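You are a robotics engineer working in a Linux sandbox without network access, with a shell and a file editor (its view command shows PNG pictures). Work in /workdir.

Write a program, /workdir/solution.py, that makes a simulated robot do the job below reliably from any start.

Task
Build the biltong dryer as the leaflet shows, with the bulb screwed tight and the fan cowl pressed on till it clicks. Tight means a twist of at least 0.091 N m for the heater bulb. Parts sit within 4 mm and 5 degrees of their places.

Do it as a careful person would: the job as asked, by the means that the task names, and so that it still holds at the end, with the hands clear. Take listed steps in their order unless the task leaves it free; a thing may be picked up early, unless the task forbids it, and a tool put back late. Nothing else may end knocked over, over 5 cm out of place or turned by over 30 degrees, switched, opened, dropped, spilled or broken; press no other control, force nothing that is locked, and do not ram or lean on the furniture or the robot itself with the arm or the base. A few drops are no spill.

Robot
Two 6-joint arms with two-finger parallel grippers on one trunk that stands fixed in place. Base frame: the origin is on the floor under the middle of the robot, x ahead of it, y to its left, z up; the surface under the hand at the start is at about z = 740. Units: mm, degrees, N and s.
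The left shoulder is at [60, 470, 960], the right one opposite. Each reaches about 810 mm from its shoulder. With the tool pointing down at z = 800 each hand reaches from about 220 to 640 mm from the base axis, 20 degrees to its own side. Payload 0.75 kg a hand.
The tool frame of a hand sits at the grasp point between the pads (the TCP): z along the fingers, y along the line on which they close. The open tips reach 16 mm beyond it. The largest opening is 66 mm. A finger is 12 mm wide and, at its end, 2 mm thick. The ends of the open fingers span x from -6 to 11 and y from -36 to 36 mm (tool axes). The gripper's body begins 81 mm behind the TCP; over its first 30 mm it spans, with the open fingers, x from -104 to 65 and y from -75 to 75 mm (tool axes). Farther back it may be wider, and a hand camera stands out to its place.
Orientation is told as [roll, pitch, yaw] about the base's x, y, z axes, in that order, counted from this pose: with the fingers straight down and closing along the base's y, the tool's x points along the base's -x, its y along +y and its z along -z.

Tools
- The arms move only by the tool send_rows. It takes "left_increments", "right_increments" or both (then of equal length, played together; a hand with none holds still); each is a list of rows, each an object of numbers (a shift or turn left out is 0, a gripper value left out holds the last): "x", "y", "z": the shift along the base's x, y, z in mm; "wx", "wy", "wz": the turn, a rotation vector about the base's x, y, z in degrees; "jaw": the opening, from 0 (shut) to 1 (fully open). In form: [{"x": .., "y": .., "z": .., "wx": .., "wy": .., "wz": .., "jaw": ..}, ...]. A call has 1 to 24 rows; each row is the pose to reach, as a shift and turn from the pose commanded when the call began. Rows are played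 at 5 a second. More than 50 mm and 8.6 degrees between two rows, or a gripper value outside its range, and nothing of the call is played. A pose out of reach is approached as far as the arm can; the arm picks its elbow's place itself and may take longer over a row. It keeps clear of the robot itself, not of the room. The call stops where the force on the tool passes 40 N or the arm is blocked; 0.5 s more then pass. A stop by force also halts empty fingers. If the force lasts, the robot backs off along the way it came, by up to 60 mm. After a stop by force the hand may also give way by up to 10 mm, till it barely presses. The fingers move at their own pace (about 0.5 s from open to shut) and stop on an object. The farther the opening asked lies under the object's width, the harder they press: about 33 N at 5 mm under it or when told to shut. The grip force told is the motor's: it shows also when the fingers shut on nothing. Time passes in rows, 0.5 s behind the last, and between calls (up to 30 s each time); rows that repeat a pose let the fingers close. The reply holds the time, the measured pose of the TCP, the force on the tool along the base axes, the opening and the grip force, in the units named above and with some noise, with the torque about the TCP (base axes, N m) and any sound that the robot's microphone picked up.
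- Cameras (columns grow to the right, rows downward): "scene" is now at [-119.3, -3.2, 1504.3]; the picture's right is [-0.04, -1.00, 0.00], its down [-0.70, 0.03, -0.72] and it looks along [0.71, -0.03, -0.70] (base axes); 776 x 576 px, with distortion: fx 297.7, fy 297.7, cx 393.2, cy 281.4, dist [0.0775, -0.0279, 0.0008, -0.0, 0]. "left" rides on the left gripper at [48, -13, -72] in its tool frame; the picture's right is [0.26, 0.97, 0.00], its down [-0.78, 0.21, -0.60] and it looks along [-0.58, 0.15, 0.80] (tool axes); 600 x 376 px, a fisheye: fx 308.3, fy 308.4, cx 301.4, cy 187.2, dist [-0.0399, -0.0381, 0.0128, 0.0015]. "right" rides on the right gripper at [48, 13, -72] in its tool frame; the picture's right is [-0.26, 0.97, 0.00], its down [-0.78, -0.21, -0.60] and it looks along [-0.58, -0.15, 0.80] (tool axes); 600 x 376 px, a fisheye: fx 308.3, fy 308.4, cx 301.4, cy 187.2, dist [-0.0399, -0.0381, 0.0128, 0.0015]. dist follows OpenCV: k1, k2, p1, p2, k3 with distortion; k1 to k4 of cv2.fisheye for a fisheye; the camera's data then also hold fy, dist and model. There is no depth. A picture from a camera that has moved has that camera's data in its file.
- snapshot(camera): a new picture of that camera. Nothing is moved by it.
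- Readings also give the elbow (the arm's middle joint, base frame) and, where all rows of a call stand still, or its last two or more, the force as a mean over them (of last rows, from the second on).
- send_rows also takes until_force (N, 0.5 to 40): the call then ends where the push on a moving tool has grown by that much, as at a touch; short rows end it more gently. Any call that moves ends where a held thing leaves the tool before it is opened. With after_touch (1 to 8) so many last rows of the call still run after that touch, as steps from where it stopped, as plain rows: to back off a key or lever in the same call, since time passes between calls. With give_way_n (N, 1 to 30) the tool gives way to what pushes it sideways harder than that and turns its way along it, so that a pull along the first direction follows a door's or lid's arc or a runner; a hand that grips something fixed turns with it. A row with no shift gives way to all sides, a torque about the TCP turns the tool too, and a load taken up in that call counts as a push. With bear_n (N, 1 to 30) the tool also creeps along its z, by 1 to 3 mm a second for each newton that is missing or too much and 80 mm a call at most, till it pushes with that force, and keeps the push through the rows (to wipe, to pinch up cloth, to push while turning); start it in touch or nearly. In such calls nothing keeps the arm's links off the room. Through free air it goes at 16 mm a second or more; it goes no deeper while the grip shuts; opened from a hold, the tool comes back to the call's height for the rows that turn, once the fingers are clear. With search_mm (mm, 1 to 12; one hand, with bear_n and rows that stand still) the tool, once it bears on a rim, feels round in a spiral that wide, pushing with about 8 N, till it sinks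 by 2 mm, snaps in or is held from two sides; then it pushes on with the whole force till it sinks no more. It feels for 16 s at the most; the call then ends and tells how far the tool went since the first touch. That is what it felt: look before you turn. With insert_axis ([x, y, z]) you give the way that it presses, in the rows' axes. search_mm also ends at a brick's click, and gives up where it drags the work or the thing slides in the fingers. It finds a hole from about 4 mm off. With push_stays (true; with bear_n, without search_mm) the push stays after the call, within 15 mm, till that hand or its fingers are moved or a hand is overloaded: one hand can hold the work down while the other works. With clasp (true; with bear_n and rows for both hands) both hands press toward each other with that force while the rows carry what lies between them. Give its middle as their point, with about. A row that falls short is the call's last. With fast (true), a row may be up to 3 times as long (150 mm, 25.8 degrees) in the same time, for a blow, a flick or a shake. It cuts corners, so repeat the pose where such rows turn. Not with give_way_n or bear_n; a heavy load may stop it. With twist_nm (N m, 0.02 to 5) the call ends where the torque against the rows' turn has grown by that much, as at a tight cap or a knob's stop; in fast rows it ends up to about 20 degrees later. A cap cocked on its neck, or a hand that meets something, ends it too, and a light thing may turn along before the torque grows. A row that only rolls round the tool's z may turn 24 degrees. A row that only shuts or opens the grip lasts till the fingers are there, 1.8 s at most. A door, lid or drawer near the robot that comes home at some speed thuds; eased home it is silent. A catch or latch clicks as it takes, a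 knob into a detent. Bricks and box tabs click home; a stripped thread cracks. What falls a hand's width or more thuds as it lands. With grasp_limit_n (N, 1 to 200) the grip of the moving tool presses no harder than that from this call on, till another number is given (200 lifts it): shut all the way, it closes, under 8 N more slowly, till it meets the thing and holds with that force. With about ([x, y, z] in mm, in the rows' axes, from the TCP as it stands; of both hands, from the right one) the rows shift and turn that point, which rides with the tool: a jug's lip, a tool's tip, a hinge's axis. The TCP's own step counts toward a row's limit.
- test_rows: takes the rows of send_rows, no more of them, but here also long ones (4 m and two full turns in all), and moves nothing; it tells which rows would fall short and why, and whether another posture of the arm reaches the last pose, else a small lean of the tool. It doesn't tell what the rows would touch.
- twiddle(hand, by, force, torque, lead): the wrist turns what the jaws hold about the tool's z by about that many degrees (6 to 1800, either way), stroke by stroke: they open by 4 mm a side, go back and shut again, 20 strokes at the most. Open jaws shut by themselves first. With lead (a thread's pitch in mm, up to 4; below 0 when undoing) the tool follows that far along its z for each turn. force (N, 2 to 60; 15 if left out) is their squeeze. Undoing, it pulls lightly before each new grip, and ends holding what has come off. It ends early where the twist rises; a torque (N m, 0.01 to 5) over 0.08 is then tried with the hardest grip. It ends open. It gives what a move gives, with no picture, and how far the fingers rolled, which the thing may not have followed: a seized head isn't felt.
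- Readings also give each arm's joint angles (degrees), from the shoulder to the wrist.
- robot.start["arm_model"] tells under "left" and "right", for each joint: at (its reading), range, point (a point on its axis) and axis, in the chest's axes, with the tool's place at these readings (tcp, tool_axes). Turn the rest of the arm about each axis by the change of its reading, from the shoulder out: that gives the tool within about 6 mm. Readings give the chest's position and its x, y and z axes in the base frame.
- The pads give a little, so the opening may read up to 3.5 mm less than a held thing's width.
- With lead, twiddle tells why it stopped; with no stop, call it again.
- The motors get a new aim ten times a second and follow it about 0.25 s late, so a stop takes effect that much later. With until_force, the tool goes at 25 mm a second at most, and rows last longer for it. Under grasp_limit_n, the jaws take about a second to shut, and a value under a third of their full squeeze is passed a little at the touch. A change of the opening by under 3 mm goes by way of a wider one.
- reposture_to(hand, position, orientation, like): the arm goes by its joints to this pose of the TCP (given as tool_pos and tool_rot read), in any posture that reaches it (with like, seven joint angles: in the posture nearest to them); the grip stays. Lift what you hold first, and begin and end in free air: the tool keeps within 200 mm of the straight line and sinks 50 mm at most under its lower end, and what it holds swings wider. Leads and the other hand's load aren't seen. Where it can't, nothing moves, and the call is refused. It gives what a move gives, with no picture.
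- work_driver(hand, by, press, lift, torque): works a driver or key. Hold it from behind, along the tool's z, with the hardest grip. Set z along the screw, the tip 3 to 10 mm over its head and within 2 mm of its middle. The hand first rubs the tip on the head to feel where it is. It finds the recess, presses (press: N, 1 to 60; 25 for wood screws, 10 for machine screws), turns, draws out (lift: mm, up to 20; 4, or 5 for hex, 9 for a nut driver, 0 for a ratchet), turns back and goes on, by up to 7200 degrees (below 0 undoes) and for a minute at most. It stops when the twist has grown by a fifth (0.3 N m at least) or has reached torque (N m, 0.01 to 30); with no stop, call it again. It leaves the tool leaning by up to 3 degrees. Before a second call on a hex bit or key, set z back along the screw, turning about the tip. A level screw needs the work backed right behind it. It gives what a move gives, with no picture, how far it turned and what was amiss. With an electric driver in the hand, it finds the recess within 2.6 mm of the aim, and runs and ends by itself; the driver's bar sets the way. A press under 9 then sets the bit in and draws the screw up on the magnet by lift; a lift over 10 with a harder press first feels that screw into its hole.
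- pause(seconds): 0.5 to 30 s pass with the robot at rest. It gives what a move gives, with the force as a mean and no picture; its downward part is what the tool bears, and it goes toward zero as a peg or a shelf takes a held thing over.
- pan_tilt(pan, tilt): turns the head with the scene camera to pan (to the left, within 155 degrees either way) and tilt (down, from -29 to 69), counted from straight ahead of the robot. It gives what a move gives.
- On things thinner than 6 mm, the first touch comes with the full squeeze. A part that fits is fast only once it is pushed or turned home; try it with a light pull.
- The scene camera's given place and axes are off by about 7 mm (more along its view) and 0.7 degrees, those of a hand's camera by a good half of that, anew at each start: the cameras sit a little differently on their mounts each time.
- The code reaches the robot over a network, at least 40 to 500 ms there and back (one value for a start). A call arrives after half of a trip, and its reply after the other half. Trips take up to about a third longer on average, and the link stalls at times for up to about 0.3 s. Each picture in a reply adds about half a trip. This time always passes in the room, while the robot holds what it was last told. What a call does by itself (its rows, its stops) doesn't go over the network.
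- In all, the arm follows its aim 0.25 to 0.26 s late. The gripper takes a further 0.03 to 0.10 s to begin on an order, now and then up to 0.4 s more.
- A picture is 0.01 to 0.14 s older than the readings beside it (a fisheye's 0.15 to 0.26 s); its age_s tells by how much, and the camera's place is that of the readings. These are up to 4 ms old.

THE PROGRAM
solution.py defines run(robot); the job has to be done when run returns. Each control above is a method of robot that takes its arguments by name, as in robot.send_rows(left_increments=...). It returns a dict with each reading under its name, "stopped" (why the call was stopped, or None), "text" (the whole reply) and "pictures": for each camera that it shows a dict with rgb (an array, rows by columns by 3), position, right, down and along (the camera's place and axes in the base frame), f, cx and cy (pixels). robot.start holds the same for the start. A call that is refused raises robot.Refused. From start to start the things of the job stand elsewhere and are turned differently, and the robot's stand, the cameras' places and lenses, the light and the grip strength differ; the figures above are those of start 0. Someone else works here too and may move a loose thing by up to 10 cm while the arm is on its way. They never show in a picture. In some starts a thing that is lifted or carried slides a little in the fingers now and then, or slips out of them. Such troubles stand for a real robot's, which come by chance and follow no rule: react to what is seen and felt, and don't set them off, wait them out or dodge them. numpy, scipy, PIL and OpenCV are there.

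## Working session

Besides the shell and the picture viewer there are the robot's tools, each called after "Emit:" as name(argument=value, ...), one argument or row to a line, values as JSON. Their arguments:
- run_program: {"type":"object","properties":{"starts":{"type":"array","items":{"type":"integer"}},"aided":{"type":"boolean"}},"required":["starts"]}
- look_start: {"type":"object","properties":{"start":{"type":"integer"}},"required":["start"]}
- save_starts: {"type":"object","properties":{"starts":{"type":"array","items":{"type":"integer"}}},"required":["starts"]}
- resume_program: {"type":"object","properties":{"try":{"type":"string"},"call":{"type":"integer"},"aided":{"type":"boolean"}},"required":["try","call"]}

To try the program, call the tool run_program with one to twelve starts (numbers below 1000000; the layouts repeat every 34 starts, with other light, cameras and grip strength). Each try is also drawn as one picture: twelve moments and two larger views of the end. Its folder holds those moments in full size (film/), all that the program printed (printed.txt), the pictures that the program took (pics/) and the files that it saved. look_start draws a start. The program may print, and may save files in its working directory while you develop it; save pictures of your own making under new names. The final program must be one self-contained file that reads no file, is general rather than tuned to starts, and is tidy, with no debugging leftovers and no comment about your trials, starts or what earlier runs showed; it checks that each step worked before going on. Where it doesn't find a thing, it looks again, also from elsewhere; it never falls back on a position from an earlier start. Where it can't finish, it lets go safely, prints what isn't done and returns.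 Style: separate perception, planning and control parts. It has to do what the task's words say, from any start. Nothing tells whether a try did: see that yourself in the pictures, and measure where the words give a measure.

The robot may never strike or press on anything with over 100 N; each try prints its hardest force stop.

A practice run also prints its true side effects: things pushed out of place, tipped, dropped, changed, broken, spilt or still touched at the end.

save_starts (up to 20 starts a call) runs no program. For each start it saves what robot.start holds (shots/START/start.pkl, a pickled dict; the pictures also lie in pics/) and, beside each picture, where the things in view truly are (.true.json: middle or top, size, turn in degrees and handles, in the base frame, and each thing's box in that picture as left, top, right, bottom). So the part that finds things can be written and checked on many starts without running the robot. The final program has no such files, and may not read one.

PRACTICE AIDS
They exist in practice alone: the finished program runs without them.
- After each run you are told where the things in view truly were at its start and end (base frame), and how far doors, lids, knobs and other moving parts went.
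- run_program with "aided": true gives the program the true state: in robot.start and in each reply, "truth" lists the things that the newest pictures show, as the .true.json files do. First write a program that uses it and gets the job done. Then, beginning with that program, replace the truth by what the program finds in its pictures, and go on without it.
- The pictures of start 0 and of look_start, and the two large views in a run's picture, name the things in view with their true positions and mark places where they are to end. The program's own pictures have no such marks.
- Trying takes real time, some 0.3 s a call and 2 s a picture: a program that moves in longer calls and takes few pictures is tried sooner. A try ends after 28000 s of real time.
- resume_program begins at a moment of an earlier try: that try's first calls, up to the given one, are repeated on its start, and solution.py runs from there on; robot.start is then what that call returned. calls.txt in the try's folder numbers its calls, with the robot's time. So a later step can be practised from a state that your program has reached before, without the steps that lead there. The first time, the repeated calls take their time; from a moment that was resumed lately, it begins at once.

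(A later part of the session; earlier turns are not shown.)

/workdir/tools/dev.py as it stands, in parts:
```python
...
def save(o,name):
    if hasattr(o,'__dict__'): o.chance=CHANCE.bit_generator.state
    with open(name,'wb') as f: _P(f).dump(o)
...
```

Emit:
run_program(
  starts=[273,274,275,276,277,278,279,280,281,282],
)

```text
start 273: the program ran to its end; ended at 2012 s after 918 calls; force stops 0; side effects: none; picture: runs/051_start273/film.png
truly, at the start (base frame, mm): dryer base middle [681.0, 255.0, 765.0], turned 139.0 degrees; corner post middle [522.0, -3.0, 845.0], turned -85.0 degrees; corner post middle [527.0, -63.0, 845.0], turned -85.0 degrees; corner post middle [532.0, -123.0, 845.0], turned -85.0 degrees; corner post middle [537.0, -183.0, 845.0], turned -85.0 degrees; notched pane middle [578.0, 529.0, 837.0], turned -70.0 degrees; mesh panel middle [503.0, 501.0, 837.0], turned -70.0 degrees; notched pane middle [616.0, 542.0, 837.0], turned -70.0 degrees; mesh panel middle [541.0, 515.0, 837.0], turned -70.0 degrees; hanging rod middle [563.0, -249.0, 745.0], turned 8.0 degrees; hanging rod middle [385.0, 115.0, 745.0], turned -64.0 degrees; hanging rod middle [441.0, 9.0, 762.0], turned -91.0 degrees; bulb shield middle [483.0, -320.0, 773.0], turned 105.0 degrees; drip dish middle [420.0, 196.0, 749.0], turned -41.0 degrees; drip dish middle [295.0, -85.0, 749.0], turned -13.0 degrees; dryer lid middle [349.0, 385.0, 754.0], turned -99.0 degrees
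truly, at the end (base frame, mm): dryer base middle [352.0, 167.0, 765.0], turned -169.0 degrees; corner post middle [431.0, 237.0, 843.0], turned -80.0 degrees; corner post middle [451.0, 129.0, 843.0], turned -80.0 degrees; corner post middle [274.0, 96.0, 843.0], turned -80.0 degrees; corner post middle [254.0, 205.0, 843.0], turned -80.0 degrees; notched pane middle [343.0, 221.0, 855.0], turned -170.0 degrees; mesh panel middle [264.0, 151.0, 855.0], turned -79.0 degrees; notched pane middle [362.0, 113.0, 855.0], turned 11.0 degrees; mesh panel middle [441.0, 183.0, 855.0], turned -79.0 degrees; bulb shield middle [353.0, 167.0, 805.0], turned 115.0 degrees; drip dish middle [299.0, 156.0, 777.0], turned -170.0 degrees; drip dish middle [405.0, 177.0, 777.0], turned 11.0 degrees; dryer lid middle [352.0, 167.0, 943.0], turned -169.0 degrees; dryer fan middle [351.0, 168.0, 958.0], turned 11.0 degrees; fan cowl middle [352.0, 167.0, 962.0], turned -79.0 degrees; panel stand middle [564.0, 523.0, 762.0], turned -70.0 degrees
Trouble: the dish doesn't sit in its place
The dryer is built.

start 274: the program ran to its end; ended at 2321 s after 1022 calls; force stops 0; side effects: none; picture: runs/051_start274/film.png
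truly, at the start (base frame, mm): dryer base middle [654.0, 190.0, 765.0], turned 101.0 degrees; corner post middle [535.0, -50.0, 845.0], turned -90.0 degrees; corner post middle [535.0, -110.0, 845.0], turned -90.0 degrees; corner post middle [535.0, -170.0, 845.0], turned -90.0 degrees; corner post middle [535.0, -230.0, 845.0], turned -90.0 degrees; notched pane middle [595.0, 452.0, 837.0], turned -94.0 degrees; mesh panel middle [515.0, 457.0, 837.0], turned -94.0 degrees; notched pane middle [635.0, 449.0, 837.0], turned -94.0 degrees; mesh panel middle [555.0, 454.0, 837.0], turned -94.0 degrees; hanging rod middle [243.0, 59.0, 745.0], turned 112.0 degrees; hanging rod middle [455.0, -326.0, 745.0], turned 179.0 degrees; hanging rod middle [272.0, 185.0, 745.0], turned 46.0 degrees; bulb shield middle [636.0, -185.0, 773.0], turned -109.0 degrees; drip dish middle [273.0, 119.0, 749.0], turned 141.0 degrees; drip dish middle [362.0, -316.0, 749.0], turned -158.0 degrees; dryer lid middle [344.0, 470.0, 754.0], turned -89.0 degrees
truly, at the end (base frame, mm): dryer base middle [341.0, 154.0, 765.0], turned 112.0 degrees; corner post middle [425.0, 91.0, 843.0], turned -68.0 degrees; corner post middle [323.0, 50.0, 843.0], turned -68.0 degrees; corner post middle [257.0, 218.0, 843.0], turned -69.0 degrees; mesh panel middle [375.0, 71.0, 855.0], turned -159.0 degrees; notched pane middle [290.0, 133.0, 855.0], turned -68.0 degrees; bulb shield middle [341.0, 156.0, 805.0], turned -100.0 degrees; drip dish middle [322.0, 205.0, 777.0], turned 112.0 degrees; drip dish middle [361.0, 104.0, 777.0], turned -68.0 degrees; dryer lid middle [342.0, 154.0, 944.0], turned -68.0 degrees; dryer fan middle [342.0, 154.0, 959.0], turned 22.0 degrees; fan cowl middle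 [342.0, 154.0, 962.0], turned -68.0 degrees; panel stand middle [603.0, 451.0, 762.0], turned -94.0 degrees
Trouble: the base doesn't follow the hand
Trouble: the rod isn't where it was
The dryer is built.

start 275: the program ran to its end; ended at 2425 s after 1008 calls; force stops 0; side effects: none; picture: runs/051_start275/film.png
truly, at the start (base frame, mm): dryer base middle [526.0, 78.0, 765.0], turned 9.0 degrees; corner post middle [589.0, -113.0, 845.0], turned -92.0 degrees; corner post middle [587.0, -173.0, 845.0], turned -92.0 degrees; corner post middle [585.0, -233.0, 845.0], turned -92.0 degrees; corner post middle [583.0, -293.0, 845.0], turned -92.0 degrees; notched pane middle [643.0, 326.0, 837.0], turned -79.0 degrees; mesh panel middle [564.0, 310.0, 837.0], turned -79.0 degrees; notched pane middle [682.0, 334.0, 837.0], turned -79.0 degrees; mesh panel middle [603.0, 318.0, 837.0], turned -79.0 degrees; hanging rod middle [335.0, -188.0, 763.0], turned 119.0 degrees; hanging rod middle [669.0, -259.0, 745.0], turned -106.0 degrees; hanging rod middle [501.0, -147.0, 761.0], turned 89.0 degrees; bulb shield middle [563.0, -389.0, 773.0], turned -81.0 degrees; drip dish middle [368.0, -434.0, 749.0], turned -97.0 degrees; drip dish middle [314.0, -184.0, 749.0], turned 13.0 degrees; dryer lid middle [370.0, 335.0, 754.0], turned -85.0 degrees
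truly, at the end (base frame, mm): dryer base middle [407.0, 66.0, 765.0], turned -2.0 degrees; corner post middle [499.0, 5.0, 843.0], turned -92.0 degrees; corner post middle [312.0, 12.0, 843.0], turned -92.0 degrees; corner post middle [318.0, 124.0, 843.0], turned -92.0 degrees; corner post middle [501.0, 118.0, 843.0], turned -92.0 degrees; notched pane middle [403.0, 8.0, 868.0], turned -2.0 degrees; mesh panel middle [500.0, 63.0, 855.0], turned -91.0 degrees; notched pane middle [684.0, 334.0, 837.0], turned -79.0 degrees; mesh panel middle [315.0, 70.0, 855.0], turned -93.0 degrees; hanging rod middle [448.0, 49.0, 800.0], turned 94.0 degrees; hanging rod middle [669.0, -259.0, 745.0], turned -106.0 degrees; hanging rod middle [501.0, -147.0, 761.0], turned 89.0 degrees; bulb shield middle [408.0, 67.0, 805.0], turned -54.0 degrees; drip dish middle [354.0, 68.0, 777.0], turned 178.0 degrees; drip dish middle [462.0, 66.0, 777.0], turned -2.0 degrees; dryer lid middle [370.0, 335.0, 754.0], turned -85.0 degrees
Trouble: the notched pane doesn't sit in its place
Trouble: the notched pane is nowhere to be seen
Trouble: the notched pane is nowhere to be seen
Trouble: the notched pane is nowhere to be seen
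Trouble: the notched pane is nowhere to be seen
Trouble: the notched pane is nowhere to be seen
Trouble: the notched pane is nowhere to be seen
Stopped, as the notched pane is nowhere to be seen. Not done: 2 x notched pane, 3 x rod, 1 x lid, 1 x fan, 1 x cowl, the cowl's click

start 276: the program ran to its end; ended at 2220 s after 899 calls; force stops 0; side effects: none; picture: runs/051_start276/film.png
truly, at the start (base frame, mm): dryer base middle [541.0, 18.0, 765.0], turned 4.0 degrees; corner post middle [569.0, -189.0, 845.0], turned -99.0 degrees; corner post middle [559.0, -249.0, 845.0], turned -99.0 degrees; corner post middle [550.0, -308.0, 845.0], turned -99.0 degrees; corner post middle [540.0, -367.0, 845.0], turned -99.0 degrees; notched pane middle [535.0, 323.0, 837.0], turned -96.0 degrees; mesh panel middle [456.0, 332.0, 837.0], turned -96.0 degrees; notched pane middle [575.0, 319.0, 837.0], turned -96.0 degrees; mesh panel middle [495.0, 327.0, 837.0], turned -96.0 degrees; hanging rod middle [328.0, -230.0, 745.0], turned -75.0 degrees; hanging rod middle [641.0, -200.0, 745.0], turned 94.0 degrees; hanging rod middle [324.0, -373.0, 763.0], turned 92.0 degrees; bulb shield middle [289.0, -510.0, 773.0], turned 177.0 degrees; drip dish middle [320.0, 88.0, 749.0], turned -66.0 degrees; drip dish middle [302.0, -349.0, 749.0], turned -3.0 degrees; dryer lid middle [330.0, 311.0, 754.0], turned -91.0 degrees
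truly, at the end (base frame, mm): dryer base middle [358.0, 105.0, 765.0], turned 5.0 degrees; corner post middle [443.0, 167.0, 843.0], turned -85.0 degrees; corner post middle [452.0, 57.0, 843.0], turned -85.0 degrees; corner post middle [272.0, 43.0, 843.0], turned -86.0 degrees; corner post middle [264.0, 152.0, 843.0], turned -85.0 degrees; notched pane middle [363.0, 50.0, 855.0], turned -176.0 degrees; mesh panel middle [268.0, 98.0, 855.0], turned -85.0 degrees; notched pane middle [354.0, 159.0, 855.0], turned -175.0 degrees; mesh panel middle [448.0, 111.0, 855.0], turned -85.0 degrees; bulb shield middle [359.0, 106.0, 805.0], turned -75.0 degrees; drip dish middle [413.0, 109.0, 777.0], turned 5.0 degrees; drip dish middle [304.0, 100.0, 777.0], turned 5.0 degrees; dryer lid middle [358.0, 104.0, 943.0], turned -176.0 degrees; dryer fan middle [358.0, 105.0, 958.0], turned -176.0 degrees; fan cowl middle [358.0, 104.0, 962.0], turned 95.0 degrees; panel stand middle [515.0, 325.0, 762.0], turned -96.0 degrees
The dryer is built.

start 277: the program ran to its end; ended at 1380 s after 631 calls; force stops 20, the hardest at 40 N; side effects: none; picture: runs/051_start277/film.png
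truly, at the start (base frame, mm): dryer base middle [654.0, 195.0, 765.0], turned 175.0 degrees; corner post middle [551.0, -85.0, 845.0], turned -78.0 degrees; corner post middle [563.0, -144.0, 845.0], turned -78.0 degrees; corner post middle [576.0, -202.0, 845.0], turned -78.0 degrees; corner post middle [589.0, -261.0, 845.0], turned -78.0 degrees; notched pane middle [565.0, 411.0, 837.0], turned -66.0 degrees; mesh panel middle [492.0, 379.0, 837.0], turned -66.0 degrees; notched pane middle [602.0, 427.0, 837.0], turned -66.0 degrees; mesh panel middle [528.0, 395.0, 837.0], turned -66.0 degrees; hanging rod middle [404.0, 133.0, 745.0], turned 148.0 degrees; hanging rod middle [422.0, 22.0, 745.0], turned -133.0 degrees; hanging rod middle [239.0, -384.0, 745.0], turned 99.0 degrees; bulb shield middle [386.0, -298.0, 773.0], turned 4.0 degrees; drip dish middle [526.0, 5.0, 749.0], turned 71.0 degrees; drip dish middle [491.0, -364.0, 749.0], turned 15.0 degrees; dryer lid middle [326.0, 400.0, 754.0], turned -98.0 degrees
truly, at the end (base frame, mm): dryer base middle [364.0, 196.0, 765.0], turned 171.0 degrees; corner post middle [551.0, -85.0, 845.0], turned -78.0 degrees; corner post middle [563.0, -144.0, 845.0], turned -78.0 degrees; corner post middle [472.0, -343.0, 835.0], turned -151.0 degrees; corner post middle [334.0, -424.0, 835.0], turned -76.0 degrees; notched pane middle [565.0, 411.0, 837.0], turned -66.0 degrees; mesh panel middle [492.0, 379.0, 837.0], turned -66.0 degrees; notched pane middle [602.0, 427.0, 837.0], turned -66.0 degrees; mesh panel middle [528.0, 395.0, 837.0], turned -66.0 degrees; hanging rod middle [527.0, 615.0, 745.0], turned 150.0 degrees; hanging rod middle [422.0, 22.0, 745.0], turned -133.0 degrees; hanging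 rod middle [239.0, -384.0, 745.0], turned 99.0 degrees; bulb shield middle [364.0, 197.0, 805.0], turned -5.0 degrees; drip dish middle [418.0, 186.0, 777.0], turned 171.0 degrees; drip dish middle [310.0, 205.0, 777.0], turned -9.0 degrees; dryer lid middle [326.0, 400.0, 754.0], turned -98.0 degrees
Trouble: the dish doesn't sit in its place
Trouble: the right arm was stopped on its way
Trouble: the right arm was stopped on its way
Trouble: the right arm was stopped on its way
Trouble: the right arm was stopped on its way
Trouble: the right arm was stopped on its way
Trouble: the right arm was stopped on its way
Stopped, as the right arm was stopped on its way. Not done: 4 x post, 2 x mesh panel, 2 x notched pane, 3 x rod, 1 x lid, 1 x fan, 1 x cowl, the cowl's click

start 278: the program ran to its end; ended at 1964 s after 842 calls; force stops 0; side effects: none; picture: runs/051_start278/film.png
truly, at the start (base frame, mm): dryer base middle [433.0, 130.0, 765.0], turned -89.0 degrees; corner post middle [564.0, -95.0, 845.0], turned -78.0 degrees; corner post middle [577.0, -154.0, 845.0], turned -78.0 degrees; corner post middle [589.0, -213.0, 845.0], turned -78.0 degrees; corner post middle [602.0, -271.0, 845.0], turned -78.0 degrees; notched pane middle [528.0, 417.0, 837.0], turned -83.0 degrees; mesh panel middle [448.0, 407.0, 837.0], turned -83.0 degrees; notched pane middle [567.0, 422.0, 837.0], turned -83.0 degrees; mesh panel middle [488.0, 412.0, 837.0], turned -83.0 degrees; hanging rod middle [306.0, -278.0, 745.0], turned 69.0 degrees; hanging rod middle [256.0, -73.0, 763.0], turned 125.0 degrees; hanging rod middle [596.0, 137.0, 745.0], turned -158.0 degrees; bulb shield middle [507.0, -434.0, 773.0], turned 170.0 degrees; drip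 dish middle [252.0, -85.0, 749.0], turned -12.0 degrees; drip dish middle [292.0, -195.0, 749.0], turned 0.0 degrees; dryer lid middle [321.0, 421.0, 754.0], turned -87.0 degrees
truly, at the end (base frame, mm): dryer base middle [339.0, 93.0, 765.0], turned -92.0 degrees; corner post middle [287.0, 185.0, 843.0], turned -2.0 degrees; corner post middle [280.0, 4.0, 843.0], turned -92.0 degrees; corner post middle [390.0, 1.0, 843.0], turned -2.0 degrees; notched pane middle [284.0, 96.0, 855.0], turned -92.0 degrees; mesh panel middle [335.0, 3.0, 855.0], turned 178.0 degrees; mesh panel middle [341.0, 183.0, 855.0], turned 178.0 degrees; bulb shield middle [340.0, 93.0, 805.0], turned -86.0 degrees; drip dish middle [341.0, 147.0, 777.0], turned 88.0 degrees; drip dish middle [337.0, 39.0, 777.0], turned 88.0 degrees; dryer lid middle [338.0, 93.0, 944.0], turned -92.0 degrees; dryer fan middle [338.0, 93.0, 959.0], turned -93.0 degrees; fan cowl middle [338.0, 93.0, 962.0], turned -92.0 degrees; panel stand middle [508.0, 414.0, 762.0], turned -83.0 degrees
Trouble: the base isn't where it was
The dryer is built.

start 279: the program ran to its end; ended at 2275 s after 951 calls; force stops 0; side effects: none; picture: runs/051_start279/film.png
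truly, at the start (base frame, mm): dryer base middle [470.0, 150.0, 765.0], turned -90.0 degrees; corner post middle [618.0, -44.0, 845.0], turned -79.0 degrees; corner post middle [629.0, -103.0, 845.0], turned -79.0 degrees; corner post middle [640.0, -162.0, 845.0], turned -79.0 degrees; corner post middle [652.0, -221.0, 845.0], turned -79.0 degrees; notched pane middle [562.0, 480.0, 837.0], turned -89.0 degrees; mesh panel middle [482.0, 479.0, 837.0], turned -89.0 degrees; notched pane middle [602.0, 480.0, 837.0], turned -89.0 degrees; mesh panel middle [522.0, 479.0, 837.0], turned -89.0 degrees; hanging rod middle [649.0, 76.0, 745.0], turned -32.0 degrees; hanging rod middle [381.0, -79.0, 752.0], turned 155.0 degrees; hanging rod middle [364.0, -345.0, 745.0], turned -148.0 degrees; bulb shield middle [556.0, -353.0, 773.0], turned -28.0 degrees; drip dish middle [319.0, 24.0, 749.0], turned -63.0 degrees; drip dish middle [319.0, -209.0, 749.0], turned -47.0 degrees; dryer lid middle [350.0, 428.0, 754.0], turned -88.0 degrees
truly, at the end (base frame, mm): dryer base middle [362.0, 91.0, 765.0], turned 5.0 degrees; corner post middle [456.0, 43.0, 843.0], turned -86.0 degrees; corner post middle [277.0, 29.0, 843.0], turned -86.0 degrees; corner post middle [268.0, 138.0, 843.0], turned 4.0 degrees; notched pane middle [366.0, 36.0, 855.0], turned -175.0 degrees; mesh panel middle [451.0, 98.0, 855.0], turned -86.0 degrees; notched pane middle [358.0, 146.0, 855.0], turned -176.0 degrees; mesh panel middle [272.0, 84.0, 855.0], turned -85.0 degrees; bulb shield middle [361.0, 92.0, 805.0], turned 50.0 degrees; drip dish middle [416.0, 95.0, 777.0], turned 4.0 degrees; drip dish middle [308.0, 87.0, 777.0], turned -175.0 degrees; dryer lid middle [363.0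, 90.0, 944.0], turned -176.0 degrees; dryer fan middle [362.0, 91.0, 959.0], turned -86.0 degrees; fan cowl middle [363.0, 90.0, 962.0], turned 4.0 degrees; panel stand middle [551.0, 480.0, 762.0], turned -89.0 degrees
The dryer is built.

start 280: the program ran to its end; ended at 2189 s after 897 calls; force stops 0; side effects: none; picture: runs/051_start280/film.png
truly, at the start (base frame, mm): dryer base middle [566.0, 123.0, 765.0], turned 3.0 degrees; corner post middle [563.0, -135.0, 845.0], turned -102.0 degrees; corner post middle [550.0, -194.0, 845.0], turned -102.0 degrees; corner post middle [538.0, -253.0, 845.0], turned -102.0 degrees; corner post middle [525.0, -311.0, 845.0], turned -102.0 degrees; notched pane middle [579.0, 353.0, 837.0], turned -76.0 degrees; mesh panel middle [502.0, 333.0, 837.0], turned -76.0 degrees; notched pane middle [618.0, 363.0, 837.0], turned -76.0 degrees; mesh panel middle [540.0, 343.0, 837.0], turned -76.0 degrees; hanging rod middle [330.0, 178.0, 745.0], turned -61.0 degrees; hanging rod middle [335.0, -164.0, 745.0], turned 98.0 degrees; hanging rod middle [579.0, -22.0, 745.0], turned 153.0 degrees; bulb shield middle [345.0, -370.0, 773.0], turned 65.0 degrees; drip dish middle [386.0, 14.0, 749.0], turned 117.0 degrees; drip dish middle [286.0, -186.0, 749.0], turned -7.0 degrees; dryer lid middle [366.0, 422.0, 754.0], turned -91.0 degrees
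truly, at the end (base frame, mm): dryer base middle [345.0, 93.0, 765.0], turned 8.0 degrees; corner post middle [441.0, 51.0, 843.0], turned -83.0 degrees; corner post middle [248.0, 135.0, 843.0], turned -82.0 degrees; corner post middle [263.0, 26.0, 843.0], turned -82.0 degrees; corner post middle [426.0, 159.0, 843.0], turned -82.0 degrees; notched pane middle [338.0, 147.0, 855.0], turned -172.0 degrees; mesh panel middle [256.0, 81.0, 855.0], turned -82.0 degrees; notched pane middle [353.0, 39.0, 855.0], turned 8.0 degrees; mesh panel middle [434.0, 105.0, 855.0], turned -82.0 degrees; bulb shield middle [345.0, 94.0, 805.0], turned 88.0 degrees; drip dish middle [398.0, 100.0, 777.0], turned -172.0 degrees; drip dish middle [292.0, 86.0, 777.0], turned 8.0 degrees; dryer lid middle [344.0, 93.0, 944.0], turned -172.0 degrees; dryer fan middle [344.0, 92.0, 959.0], turned -82.0 degrees; fan cowl middle [344.0, 93.0, 962.0], turned -82.0 degrees; panel stand middle [566.0, 351.0, 762.0], turned -75.0 degrees
Trouble: the base slipped out of the fingers
The dryer is built.

start 281: the program ran to its end; ended at 2476 s after 950 calls; force stops 0; side effects: none; picture: runs/051_start281/film.png
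truly, at the start (base frame, mm): dryer base middle [588.0, 163.0, 765.0], turned -98.0 degrees; corner post middle [647.0, -118.0, 845.0], turned -82.0 degrees; corner post middle [655.0, -178.0, 845.0], turned -82.0 degrees; corner post middle [664.0, -237.0, 845.0], turned -82.0 degrees; corner post middle [672.0, -297.0, 845.0], turned -82.0 degrees; notched pane middle [588.0, 433.0, 837.0], turned -96.0 degrees; mesh panel middle [508.0, 441.0, 837.0], turned -96.0 degrees; notched pane middle [627.0, 429.0, 837.0], turned -96.0 degrees; mesh panel middle [548.0, 437.0, 837.0], turned -96.0 degrees; hanging rod middle [335.0, -74.0, 745.0], turned -159.0 degrees; hanging rod middle [497.0, -78.0, 762.0], turned -72.0 degrees; hanging rod middle [442.0, -387.0, 745.0], turned -156.0 degrees; bulb shield middle [317.0, -22.0, 773.0], turned 16.0 degrees; drip dish middle [404.0, 129.0, 749.0], turned 4.0 degrees; drip dish middle [324.0, -150.0, 749.0], turned -14.0 degrees; dryer lid middle [359.0, 358.0, 754.0], turned -89.0 degrees
truly, at the end (base frame, mm): dryer base middle [339.0, 93.0, 765.0], turned -81.0 degrees; corner post middle [406.0, 12.0, 843.0], turned -81.0 degrees; corner post middle [298.0, -5.0, 843.0], turned -81.0 degrees; corner post middle [271.0, 173.0, 843.0], turned 9.0 degrees; mesh panel middle [353.0, 4.0, 855.0], turned -171.0 degrees; notched pane middle [284.0, 85.0, 855.0], turned -81.0 degrees; mesh panel middle [325.0, 182.0, 855.0], turned -172.0 degrees; bulb shield middle [339.0, 94.0, 805.0], turned 54.0 degrees; drip dish middle [330.0, 147.0, 777.0], turned -81.0 degrees; drip dish middle [347.0, 40.0, 777.0], turned 99.0 degrees; dryer lid middle [339.0, 91.0, 943.0], turned -81.0 degrees; dryer fan middle [339.0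, 92.0, 958.0], turned 99.0 degrees; fan cowl middle [339.0, 91.0, 962.0], turned -171.0 degrees; panel stand middle [582.0, 434.0, 762.0], turned -96.0 degrees
Trouble: the dish isn't where it was
The dryer is built.

start 282: the program ran to its end; ended at 1833 s after 809 calls; force stops 0; side effects: none; picture: runs/051_start282/film.png
truly, at the start (base frame, mm): dryer base middle [525.0, 104.0, 765.0], turned -3.0 degrees; corner post middle [644.0, -91.0, 845.0], turned -85.0 degrees; corner post middle [650.0, -151.0, 845.0], turned -85.0 degrees; corner post middle [655.0, -210.0, 845.0], turned -85.0 degrees; corner post middle [660.0, -270.0, 845.0], turned -85.0 degrees; notched pane middle [644.0, 372.0, 837.0], turned -65.0 degrees; mesh panel middle [572.0, 338.0, 837.0], turned -65.0 degrees; notched pane middle [680.0, 389.0, 837.0], turned -65.0 degrees; mesh panel middle [608.0, 355.0, 837.0], turned -65.0 degrees; hanging rod middle [316.0, -111.0, 761.0], turned 112.0 degrees; hanging rod middle [376.0, -448.0, 745.0], turned 127.0 degrees; hanging rod middle [399.0, -276.0, 745.0], turned 85.0 degrees; bulb shield middle [470.0, -459.0, 773.0], turned -165.0 degrees; drip dish middle [331.0, -137.0, 749.0], turned -1.0 degrees; drip dish middle [331.0, -286.0, 749.0], turned 16.0 degrees; dryer lid middle [356.0, 333.0, 754.0], turned -84.0 degrees
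truly, at the end (base frame, mm): dryer base middle [403.0, 83.0, 765.0], turned 1.0 degrees; corner post middle [314.0, 27.0, 843.0], turned -89.0 degrees; corner post middle [313.0, 137.0, 843.0], turned 1.0 degrees; notched pane middle [403.0, 138.0, 855.0], turned 1.0 degrees; notched pane middle [405.0, 28.0, 855.0], turned 1.0 degrees; mesh panel middle [314.0, 82.0, 855.0], turned -89.0 degrees; bulb shield middle [404.0, 84.0, 805.0], turned -133.0 degrees; drip dish middle [349.0, 83.0, 777.0], turned 1.0 degrees; dryer lid middle [404.0, 83.0, 943.0], turned -179.0 degrees; dryer fan middle [403.0, 82.0, 958.0], turned 1.0 degrees; fan cowl middle [404.0, 83.0, 962.0], turned -89.0 degrees; rod rest middle [487.0, -219.0, 753.0], turned -106.0 degrees
The dryer is built.
```

```bash
cd /workdir; grep reposture runs/051_start277/calls.txt | awk '{printf "%s:%d ",$1,$2}'; echo; ls runs/051_start277/pics | grep png | sort -n | tail -70 | tr '\n' ' '; echo; tail -60 runs/051_start277/calls.txt | awk '{printf "%s:%.1f:%s ", $1,$2,substr($4,1,3)}'; ls -d runs/0[34]* | cut -d_ -f1 | uniq -c | tr '\n' ' '
```

```text
1:0 3:6 185:454 187:457 196:466 199:471 251:568 256:580 352:778 354:784 361:796 364:804 370:813 372:818 373:819 387:849 396:871 398:877 403:885 405:891 407:893 408:895 423:932 437:969 439:975 445:984 447:990 453:999 455:1004 456:1005 458:1008 473:1041 483:1067 489:1076 492:1083 499:1095 502:1103 508:1112 510:1117 511:1118 526:1152 541:1187 544:1194 551:1206 554:1213 561:1225 564:1233 565:1234 567:1237 580:1269 589:1294 595:1303 598:1310 604:1319 606:1324 613:1336 616:1343 617:1345 631:1379 
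286_left.png 296_scene.png 298_left.png 301_left.png 306_right.png 315_left.png 316_right.png 318_left.png 319_right.png 340_left.png 341_right.png 346_left.png 347_right.png 352_right.png 359_left.png 360_right.png 369_left.png 370_right.png 377_left.png 378_right.png 382_right.png 393_left.png 394_right.png 402_left.png 403_right.png 412_left.png 413_right.png 421_right.png 431_right.png 436_right.png 447_left.png 448_right.png 459_right.png 467_right.png 474_right.png 482_left.png 483_right.png 491_left.png 492_right.png 499_left.png 500_right.png 511_right.png 519_right.png 526_right.png 536_left.png 537_right.png 547_left.png 548_right.png 556_left.png 557_right.png 566_right.png 574_right.png 581_right.png 590_left.png 591_right.png 600_left.png 601_right.png 611_left.png 612_right.png 624_right.png 631_right.png 635_right.png 646_left.png 647_right.png 655_left.png 656_right.png 664_left.png 665_right.png 676_right.png 683_right.png 
572:1253.3:sen 573:1255.9:sen 574:1256.9:sen 575:1258.0:sen 576:1261.4:sen 577:1262.6:sen 578:1262.7:sna 579:1268.2:sen 580:1269.0:rep 581:1275.1:sen 582:1275.2:sna 583:1276.8:sen 584:1279.8:sen 585:1281.0:sen 586:1284.0:sen 587:1288.7:sen 588:1293.2:sen 589:1294.3:rep 590:1297.5:sen 591:1300.7:sen 592:1300.8:sna 593:1300.9:sna 594:1302.4:sen 595:1303.2:rep 596:1306.4:sen 597:1309.7:sen 598:1310.5:rep 599:1312.7:sen 600:1317.0:sen 601:1317.0:sna 602:1317.2:sna 603:1318.8:sen 604:1319.6:rep 605:1323.6:sen 606:1324.4:rep 607:1326.4:sen 608:1330.4:sen 609:1333.8:sen 610:1333.9:sna 611:1334.0:sna 612:1335.5:sen 613:1336.3:rep 614:1339.8:sen 615:1342.9:sen 616:1343.7:rep 617:1345.1:rep 618:1350.2:sen 619:1355.2:sen 620:1360.2:sen 621:1360.2:sna 622:1363.2:sen 623:1365.4:sen 624:1366.4:sen 625:1367.6:sen 626:1371.0:sen 627:1372.1:sen 628:1372.2:sna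 629:1375.8:sen 630:1379.0:sen 631:1379.8:rep       1 runs/030       1 runs/031       1 runs/032       1 runs/033       1 runs/034      10 runs/035       9 runs/036      12 runs/037       8 runs/038       7 runs/039      10 runs/040      12 runs/041      12 runs/042       1 runs/043       1 runs/044      12 runs/045      12 runs/046       4 runs/047      12 runs/048      12 runs/049 
```

View /workdir/runs/051_start277/film.png

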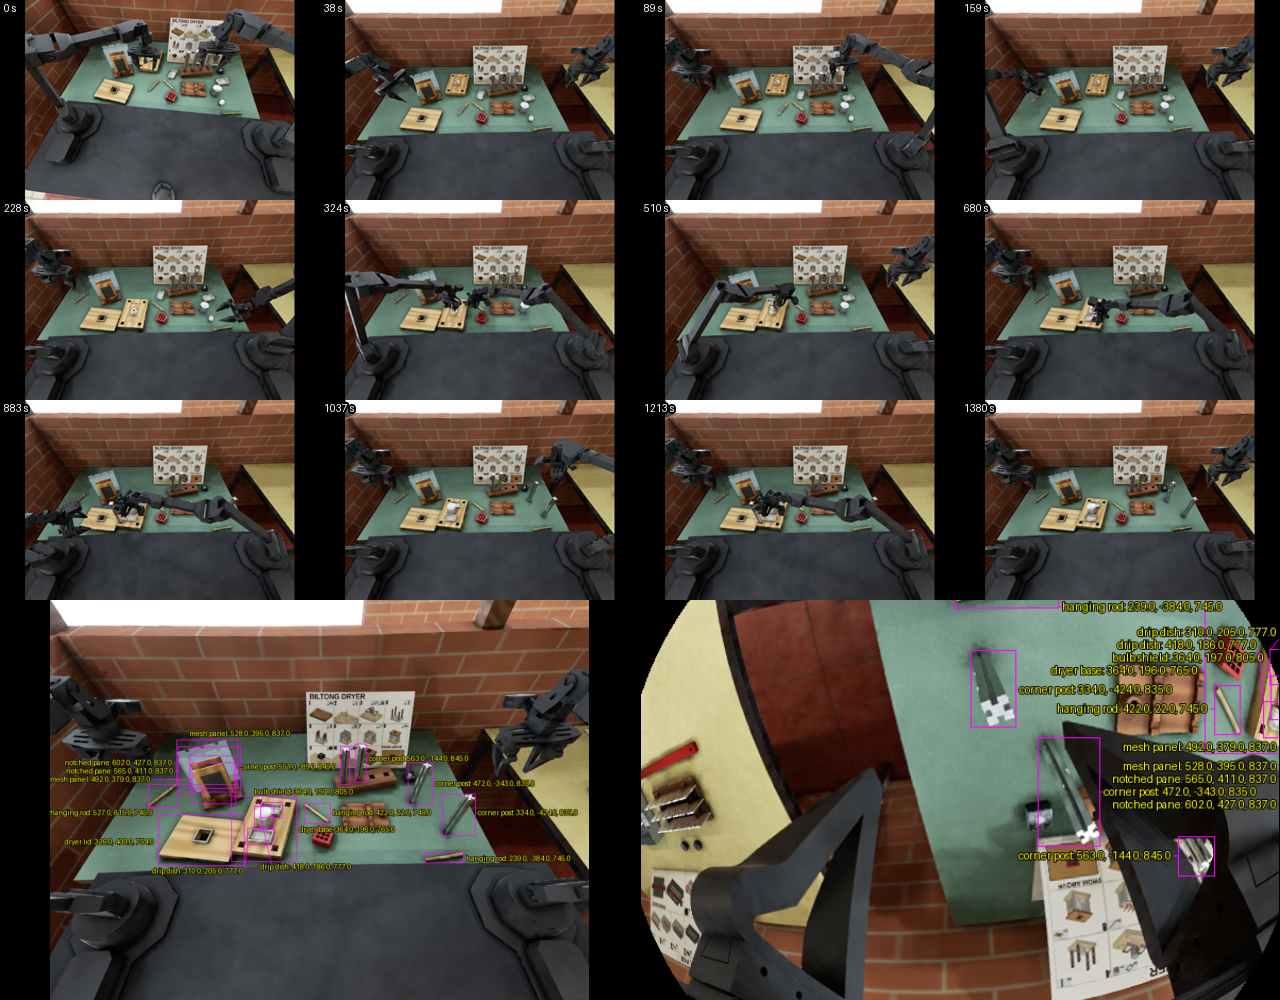

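View /workdir/runs/051_start275/film.png

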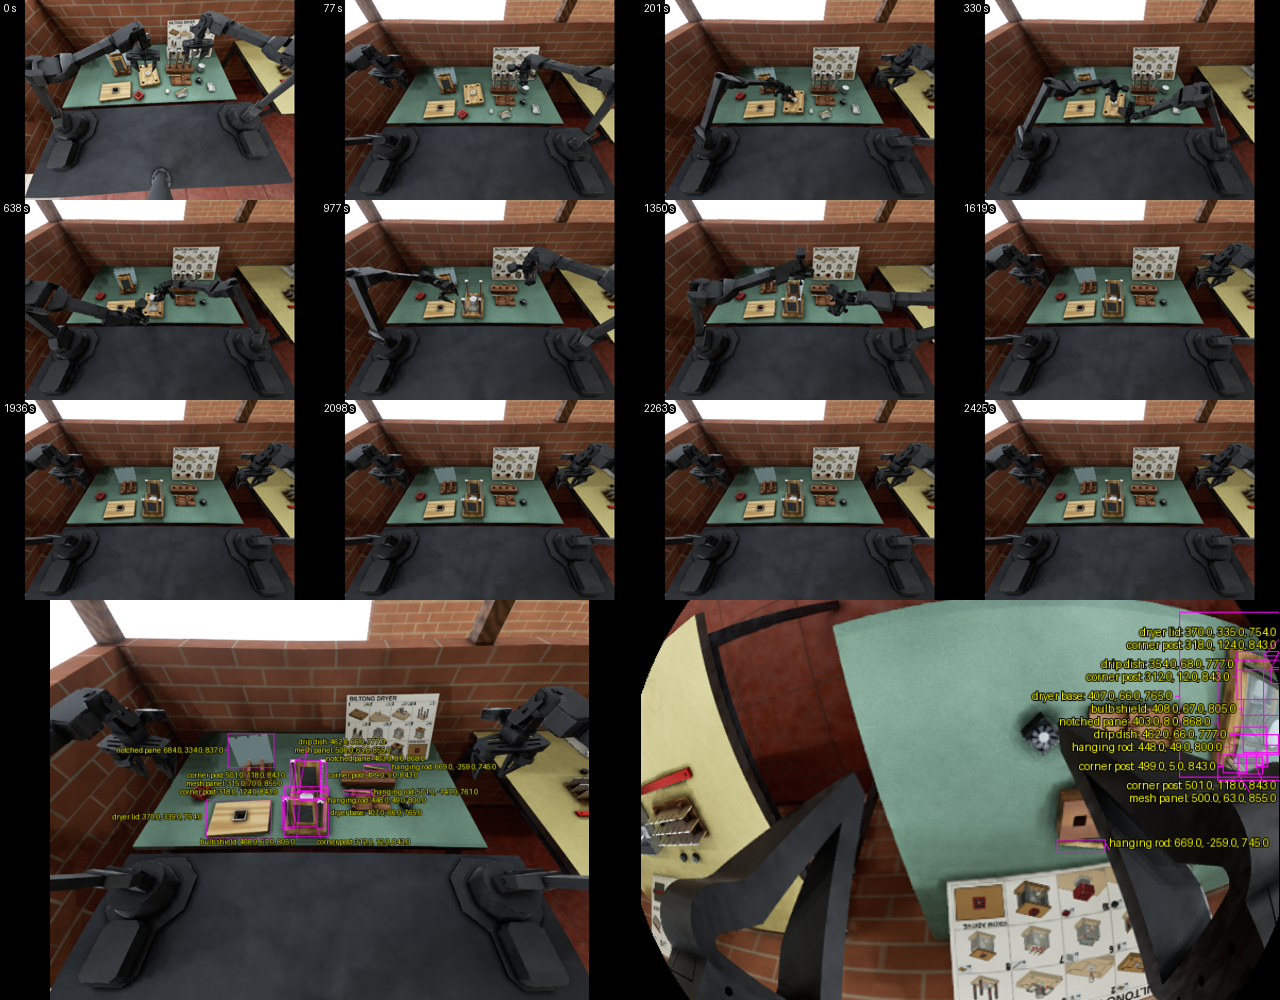

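```bash
cd /workdir; python - <<'E'
from PIL import Image, ImageDraw
import glob
W=Image.new('RGB',(1800,376*3))
fs=[f'runs/051_start277/pics/{n}.png' for n in '393_left 402_left 403_right 482_left'.split()]+['runs/051_start277/film/08_883s.png']
ps=sorted(glob.glob('runs/051_start275/pics/*right.png'))
print([p.split('/')[-1] for p in ps[:40]])
fs+=ps[2:6]
for i,f in enumerate(fs):
    m=Image.open(f).convert('RGB')
    if 'film' in f: m=m.crop((150,130,450,318))
    m=m.resize((600,376)); ImageDraw.Draw(m).text((4,4),f,fill='yellow'); W.paste(m,(600*(i%3),376*(i//3)))
W.save('view/a.png')
E
grep -n "^class Transfer" -B45 -A60 src/5_planning.py | cut -d- -f2-; grep -n "^def strain" -A14 src/*.py | cut -d- -f3-
```

```text
['000_right.png', '031_right.png', '035_right.png', '038_right.png', '042_right.png', '045_right.png', '048_right.png', '1000_right.png', '1015_right.png', '1018_right.png', '1031_right.png', '1034_right.png', '1045_right.png', '1048_right.png', '1059_right.png', '1062_right.png', '121_right.png', '126_right.png', '134_right.png', '231_right.png', '243_right.png', '247_right.png', '261_right.png', '267_right.png', '271_right.png', '280_right.png', '283_right.png', '293_right.png', '299_right.png', '304_right.png', '313_right.png', '319_right.png', '326_right.png', '331_right.png', '341_right.png', '349_right.png', '357_right.png', '366_right.png', '373_right.png', '381_right.png']


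def handling_costs(hand, kind, pose, obstacles=None, height=None):
    """What each grip costs to take a thing from a pose, or to bring it there from a height above.

    Without obstacles this goes by posture alone, and the pose may be a stack.
    """
    if pose.ndim > 2 and len(pose) > 20:
        return np.concatenate([handling_costs(hand, kind, half, None, height) for half in np.array_split(pose, 2)])
    grips = GRIPS[kind]
    tools = pose[..., None, None, :, :] @ grips.poses
    roll = np.abs(tools[..., 2, 1])
    usable = (roll < (0.08 if height and kind is not ROD else 0.66)) & (tools[..., 2, 2] < 0.2)
    tools, (rows, columns) = tools[usable], np.nonzero(usable)[-2:]
    joints = joints_for(hand, np.stack([tools, tools @ move(z=-grips.back_offs[columns]),
                                        move(z=height or grips.lift) @ tools]))
    costs = strain(joints).mean(0) + np.nan_to_num(np.maximum(0, 90 - joints[0, :, 2]) / 25) ** 2
    upward_gaze = np.maximum(0, tools[:, 2, :3] @ GAZE + 0.6)
    costs += 8 * upward_gaze ** 2 if height else 4 * grips.repeats(hand, tools)
    costs[np.ptp(joints, axis=0).max(-1) > 70] = np.inf
    gaps = np.minimum(grips.widths[columns] + OPEN_TO_LEAVE, WIDEST_GAP) if height else grips.gaps[rows, columns]
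    for gap in set(gaps) if obstacles is not None else ():
        space = Space(hand, obstacles, gap)
        chosen = np.flatnonzero(np.isfinite(costs) & (gaps == gap))
        for some in np.array_split(chosen, 1 + len(chosen) // 80):
            postures = np.concatenate([joints[:, some], joints[:2, some].mean(0, keepdims=True)])
            room = np.minimum(space.clearance(postures, 12, TABLE_Z - 12).min(0),
                              space.palm_room(postures[0], kind, pose))
            costs[some] += np.interp(room, (-3, 0.5, 12), (12, 3, 0), left=np.inf)
    all_costs = np.where(usable, (roll / 0.13) ** 1.5, np.inf)
    all_costs[usable] += costs
    return all_costs


def taking_cost(thing, obstacles):
    return min(handling_costs(hand, thing.kind, thing.pose, obstacles).min() for hand in HANDS)


def carrying_costs(hand, starts, ends):
    """How far the wrist turns between two tool poses, and how far that tips the load on the way."""
    first, last = joints_for(hand, starts), joints_for(hand, ends)
    upright = np.sum(tool_pose(hand, (first + last) / 2)[:, 2, :3] * unit((starts + ends)[:, 2, :3]), 1)
    return (norm((last - first)[:, 3:], axis=1) / 200) ** 2 + 12 * (1 - upright) + 100 * (upright < 0)


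331:class Transfer:
    """The best way to take a thing from a pose to a goal, which it enters from a height above."""

    def __init__(self, kind, pose, goal, obstacles, height=None):
        grips = GRIPS[kind]
        self.goal, self.height, self.cost, self.grip = goal, height or ENTRIES[kind].height, np.inf, None
        for hand in HANDS:
            taking = handling_costs(hand, kind, pose, obstacles) + grips.costs
            if taking.min() >= self.cost:
                continue
            costs = taking[:, None] + handling_costs(hand, kind, goal, obstacles, self.height)
            cheapest = np.argsort(costs, None)[:min(np.isfinite(costs).sum(), 400)]
            rows, held_rows, columns = np.unravel_index(cheapest, costs.shape)
            costs = costs.flat[cheapest] + carrying_costs(hand, pose @ grips.poses[rows, columns],
                                                          goal @ grips.poses[held_rows, columns])
            space = Space(hand, obstacles, 0)
            for i in itertools.takewhile(lambda i: costs[i] < self.cost, np.argsort(costs)[:30]):
                grip = grips.choose(hand, columns[i], rows[i], held_rows[i])
                cost = costs[i] + (0 if height else ENTRIES[kind].side_costs(space, goal, inv(grip.held)).min())
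                if cost < self.cost:
                    self.cost, self.grip = cost, grip


def next_transfer(parts, goals, things):
    """Which of like parts to fetch next and for which goal, so that no part or goal is shut off by the others."""
    def cost(part, goal, scene):
        return min(Transfer(part.kind, part.pose, goal, [thing for thing in scene if thing is not part]).cost, 40)

    now, alone = (np.array([[cost(part, goal, scene) for goal in goals] for part in parts])
                  for scene in (things, [thing for thing in things if thing not in parts]))

    def urgency(pair):
        others = [Thing(parts[0].kind, goal) for goal in np.delete(goals, pair[1], 0)]
        return now[pair] < 40, cost(parts[pair[0]], goals[pair[1]], things + others) - 1.2 * now[pair]

    return max(zip(*linear_sum_assignment(now + alone)), key=urgency)


def floor_gaps(kind, poses, things):
    """For each thing and each pose of a kind, how far their footprints are apart."""
    gaps = np.empty((len(things), len(poses)), np.float32)
    own = poses[:, :2, :2]
    for gap, thing in zip(gaps, things):
        sides = thing.pose[:2, :3] * thing.kind.bounds.half
        heading = turn(Z, bearing(max(sides.T, key=norm)))[:2, :2]
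        axes = np.concatenate([own, np.broadcast_to(heading, own.shape)], 2)
        apart = np.abs(np.einsum("ni,nij->nj", thing.middle[:2] - poses[:, :2, 3], axes))
        gap[:] = (apart - kind.bounds.half[:2] @ np.abs(own.transpose(0, 2, 1) @ axes)
                  - np.abs(sides.T @ axes).sum(1)).max(1)
    return gaps


def berth(kind):
    """The room that is left round a loose part of a kind. The bulb topples at a touch."""
    return 34 if kind is BULB else 9


def lies_on(upper, lower):
    higher = min(upper.middle[2] - lower.middle[2], upper.pose[2, 3] - lower.pose[2, 3])
    return higher > 4 > clearance(*upper.beads, [lower])

src/5_planning.py:23:def strain(joints):
    """How awkward postures are: near a joint's end, a straight elbow or a straight wrist. Infinite if unusable."""
    room = np.minimum(joints - JOINT_LOW, JOINT_HIGH + [0, 3, 0, 0, 0, 0] - joints).min(-1)
    bend, nod = joints[..., 2] - ELBOW_KINK, joints[..., 4]
    cost = sum((np.maximum(0, easy - angle) / scale) ** 2
               for angle, easy, scale in ((bend, 50, 18), (bend, 32, 5), (nod, 45, 18), (room, 16, 8)))
    return np.where((room > 6) & (bend > 17) & (nod > 17), cost, np.inf)


def check_reach(hand, joints):
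    """Raises a trouble unless all postures are inside the joints' ranges, with the elbow still bent."""
    if not np.all((joints > JOINT_LOW + 1) & (joints < JOINT_HIGH - 1)) or joints[..., 2].min() < ELBOW_KINK + 6:
        raise Trouble(f"the {hand} arm doesn't reach")
```

View /workdir/view/a.png

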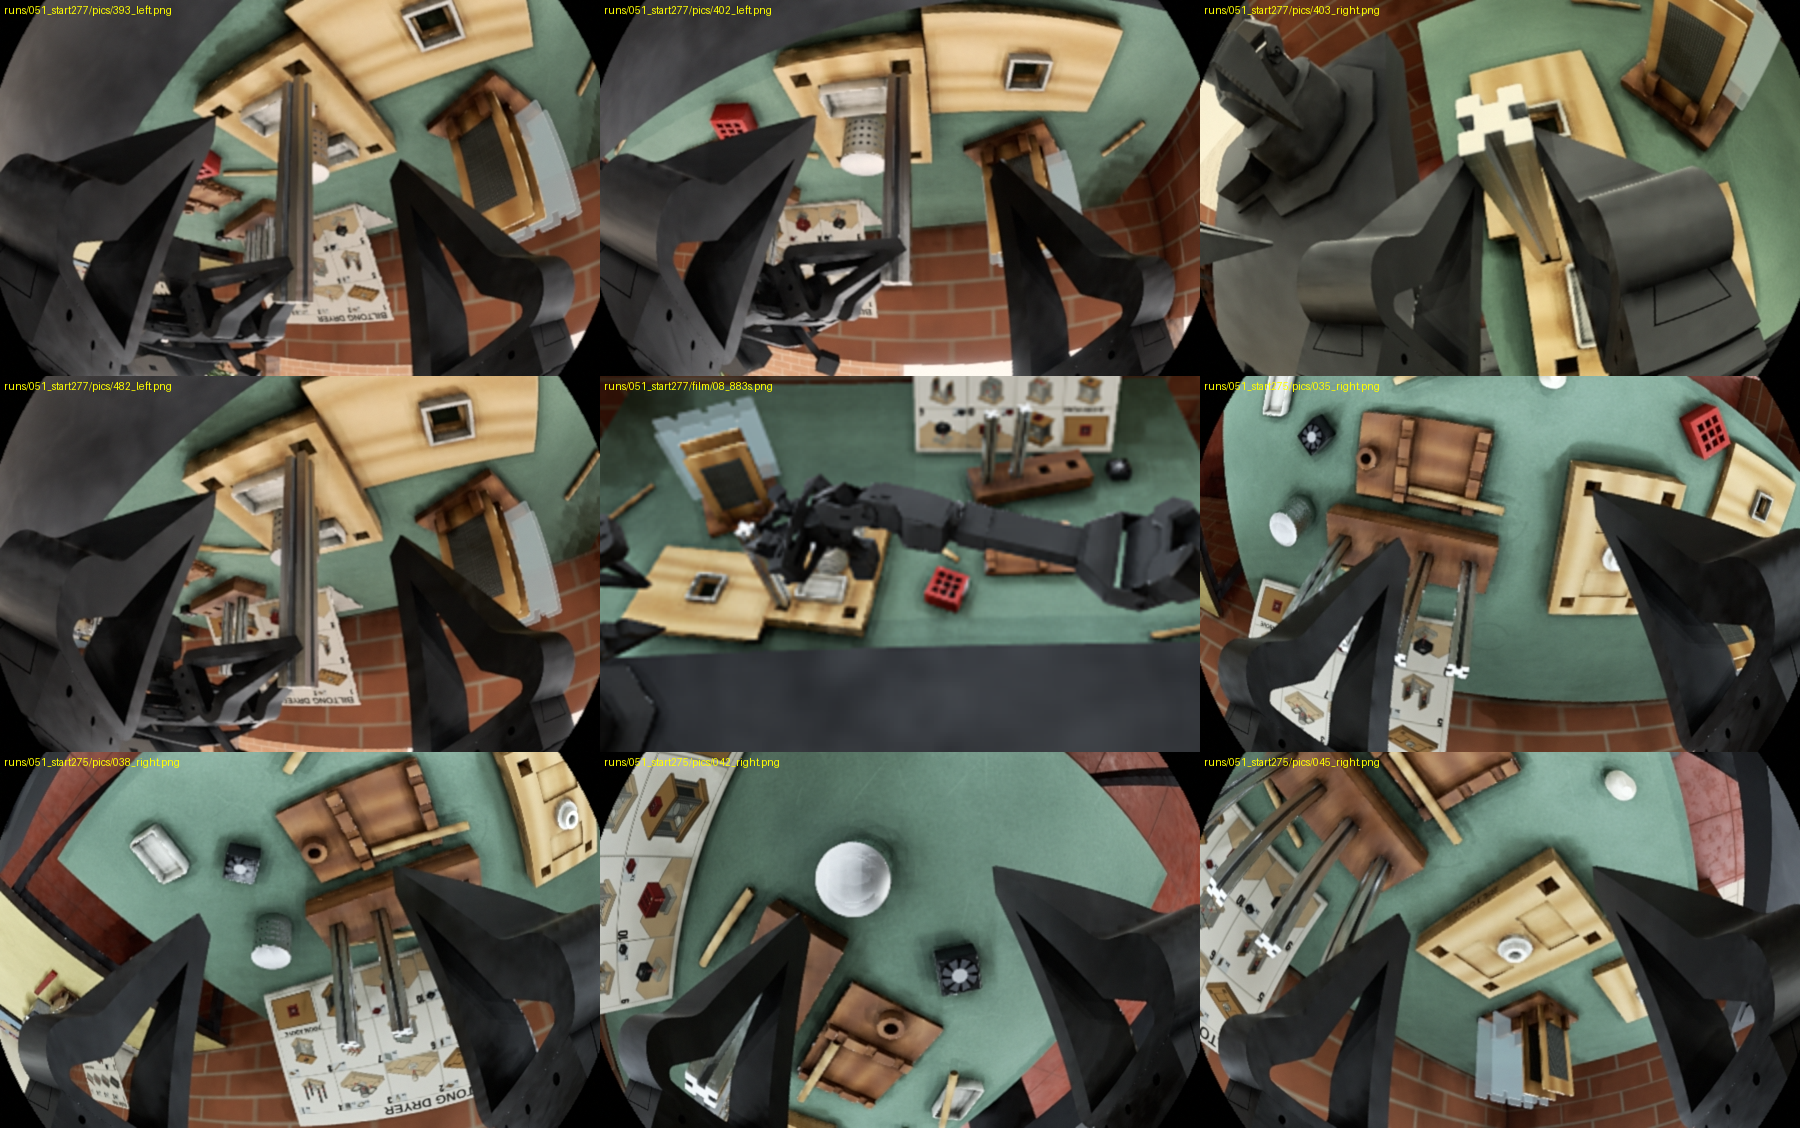

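```bash
cd /workdir; for d in runs/03[0-4]_* runs/04[347]_* runs/051_start27[37]; do a=$(stat -c %Y $d/solution.py); l=$(find $d -type f -printf '%T@\n' | sort -n | tail -1 | cut -d. -f1); echo $d $(( (l-a)/60 ))min $(wc -l < $d/calls.txt) calls; done; cmp solution.py runs/051_start273/solution.py && echo same; python - <<'E'
from PIL import Image, ImageDraw
import glob
W=Image.new('RGB',(1800,676))
for i,n in enumerate((273,274,276,278,279,280,281,282)):
    f=sorted(glob.glob(f'runs/051_start{n}/film/*.png'))[-1]
    m=Image.open(f).convert('RGB').crop((90,60,450,330)).resize((450,338),Image.LANCZOS); ImageDraw.Draw(m).text((4,4),str(n),fill='yellow'); W.paste(m,(450*(i%4),338*(i//4)))
W.save('view/a.png')
E
```

```text
runs/030_start4 4min 186 calls
runs/031_start4 0min 108 calls
runs/032_start4 4min 184 calls
runs/033_start4 4min 187 calls
runs/034_start4 7min 243 calls
runs/043_start46 30min 728 calls
runs/044_start46 14min 1021 calls
runs/047_start136 10min 179 calls
runs/047_start139 11min 201 calls
runs/047_start146 12min 199 calls
runs/047_start164 13min 192 calls
runs/051_start273 46min 918 calls
runs/051_start277 28min 631 calls
same
```

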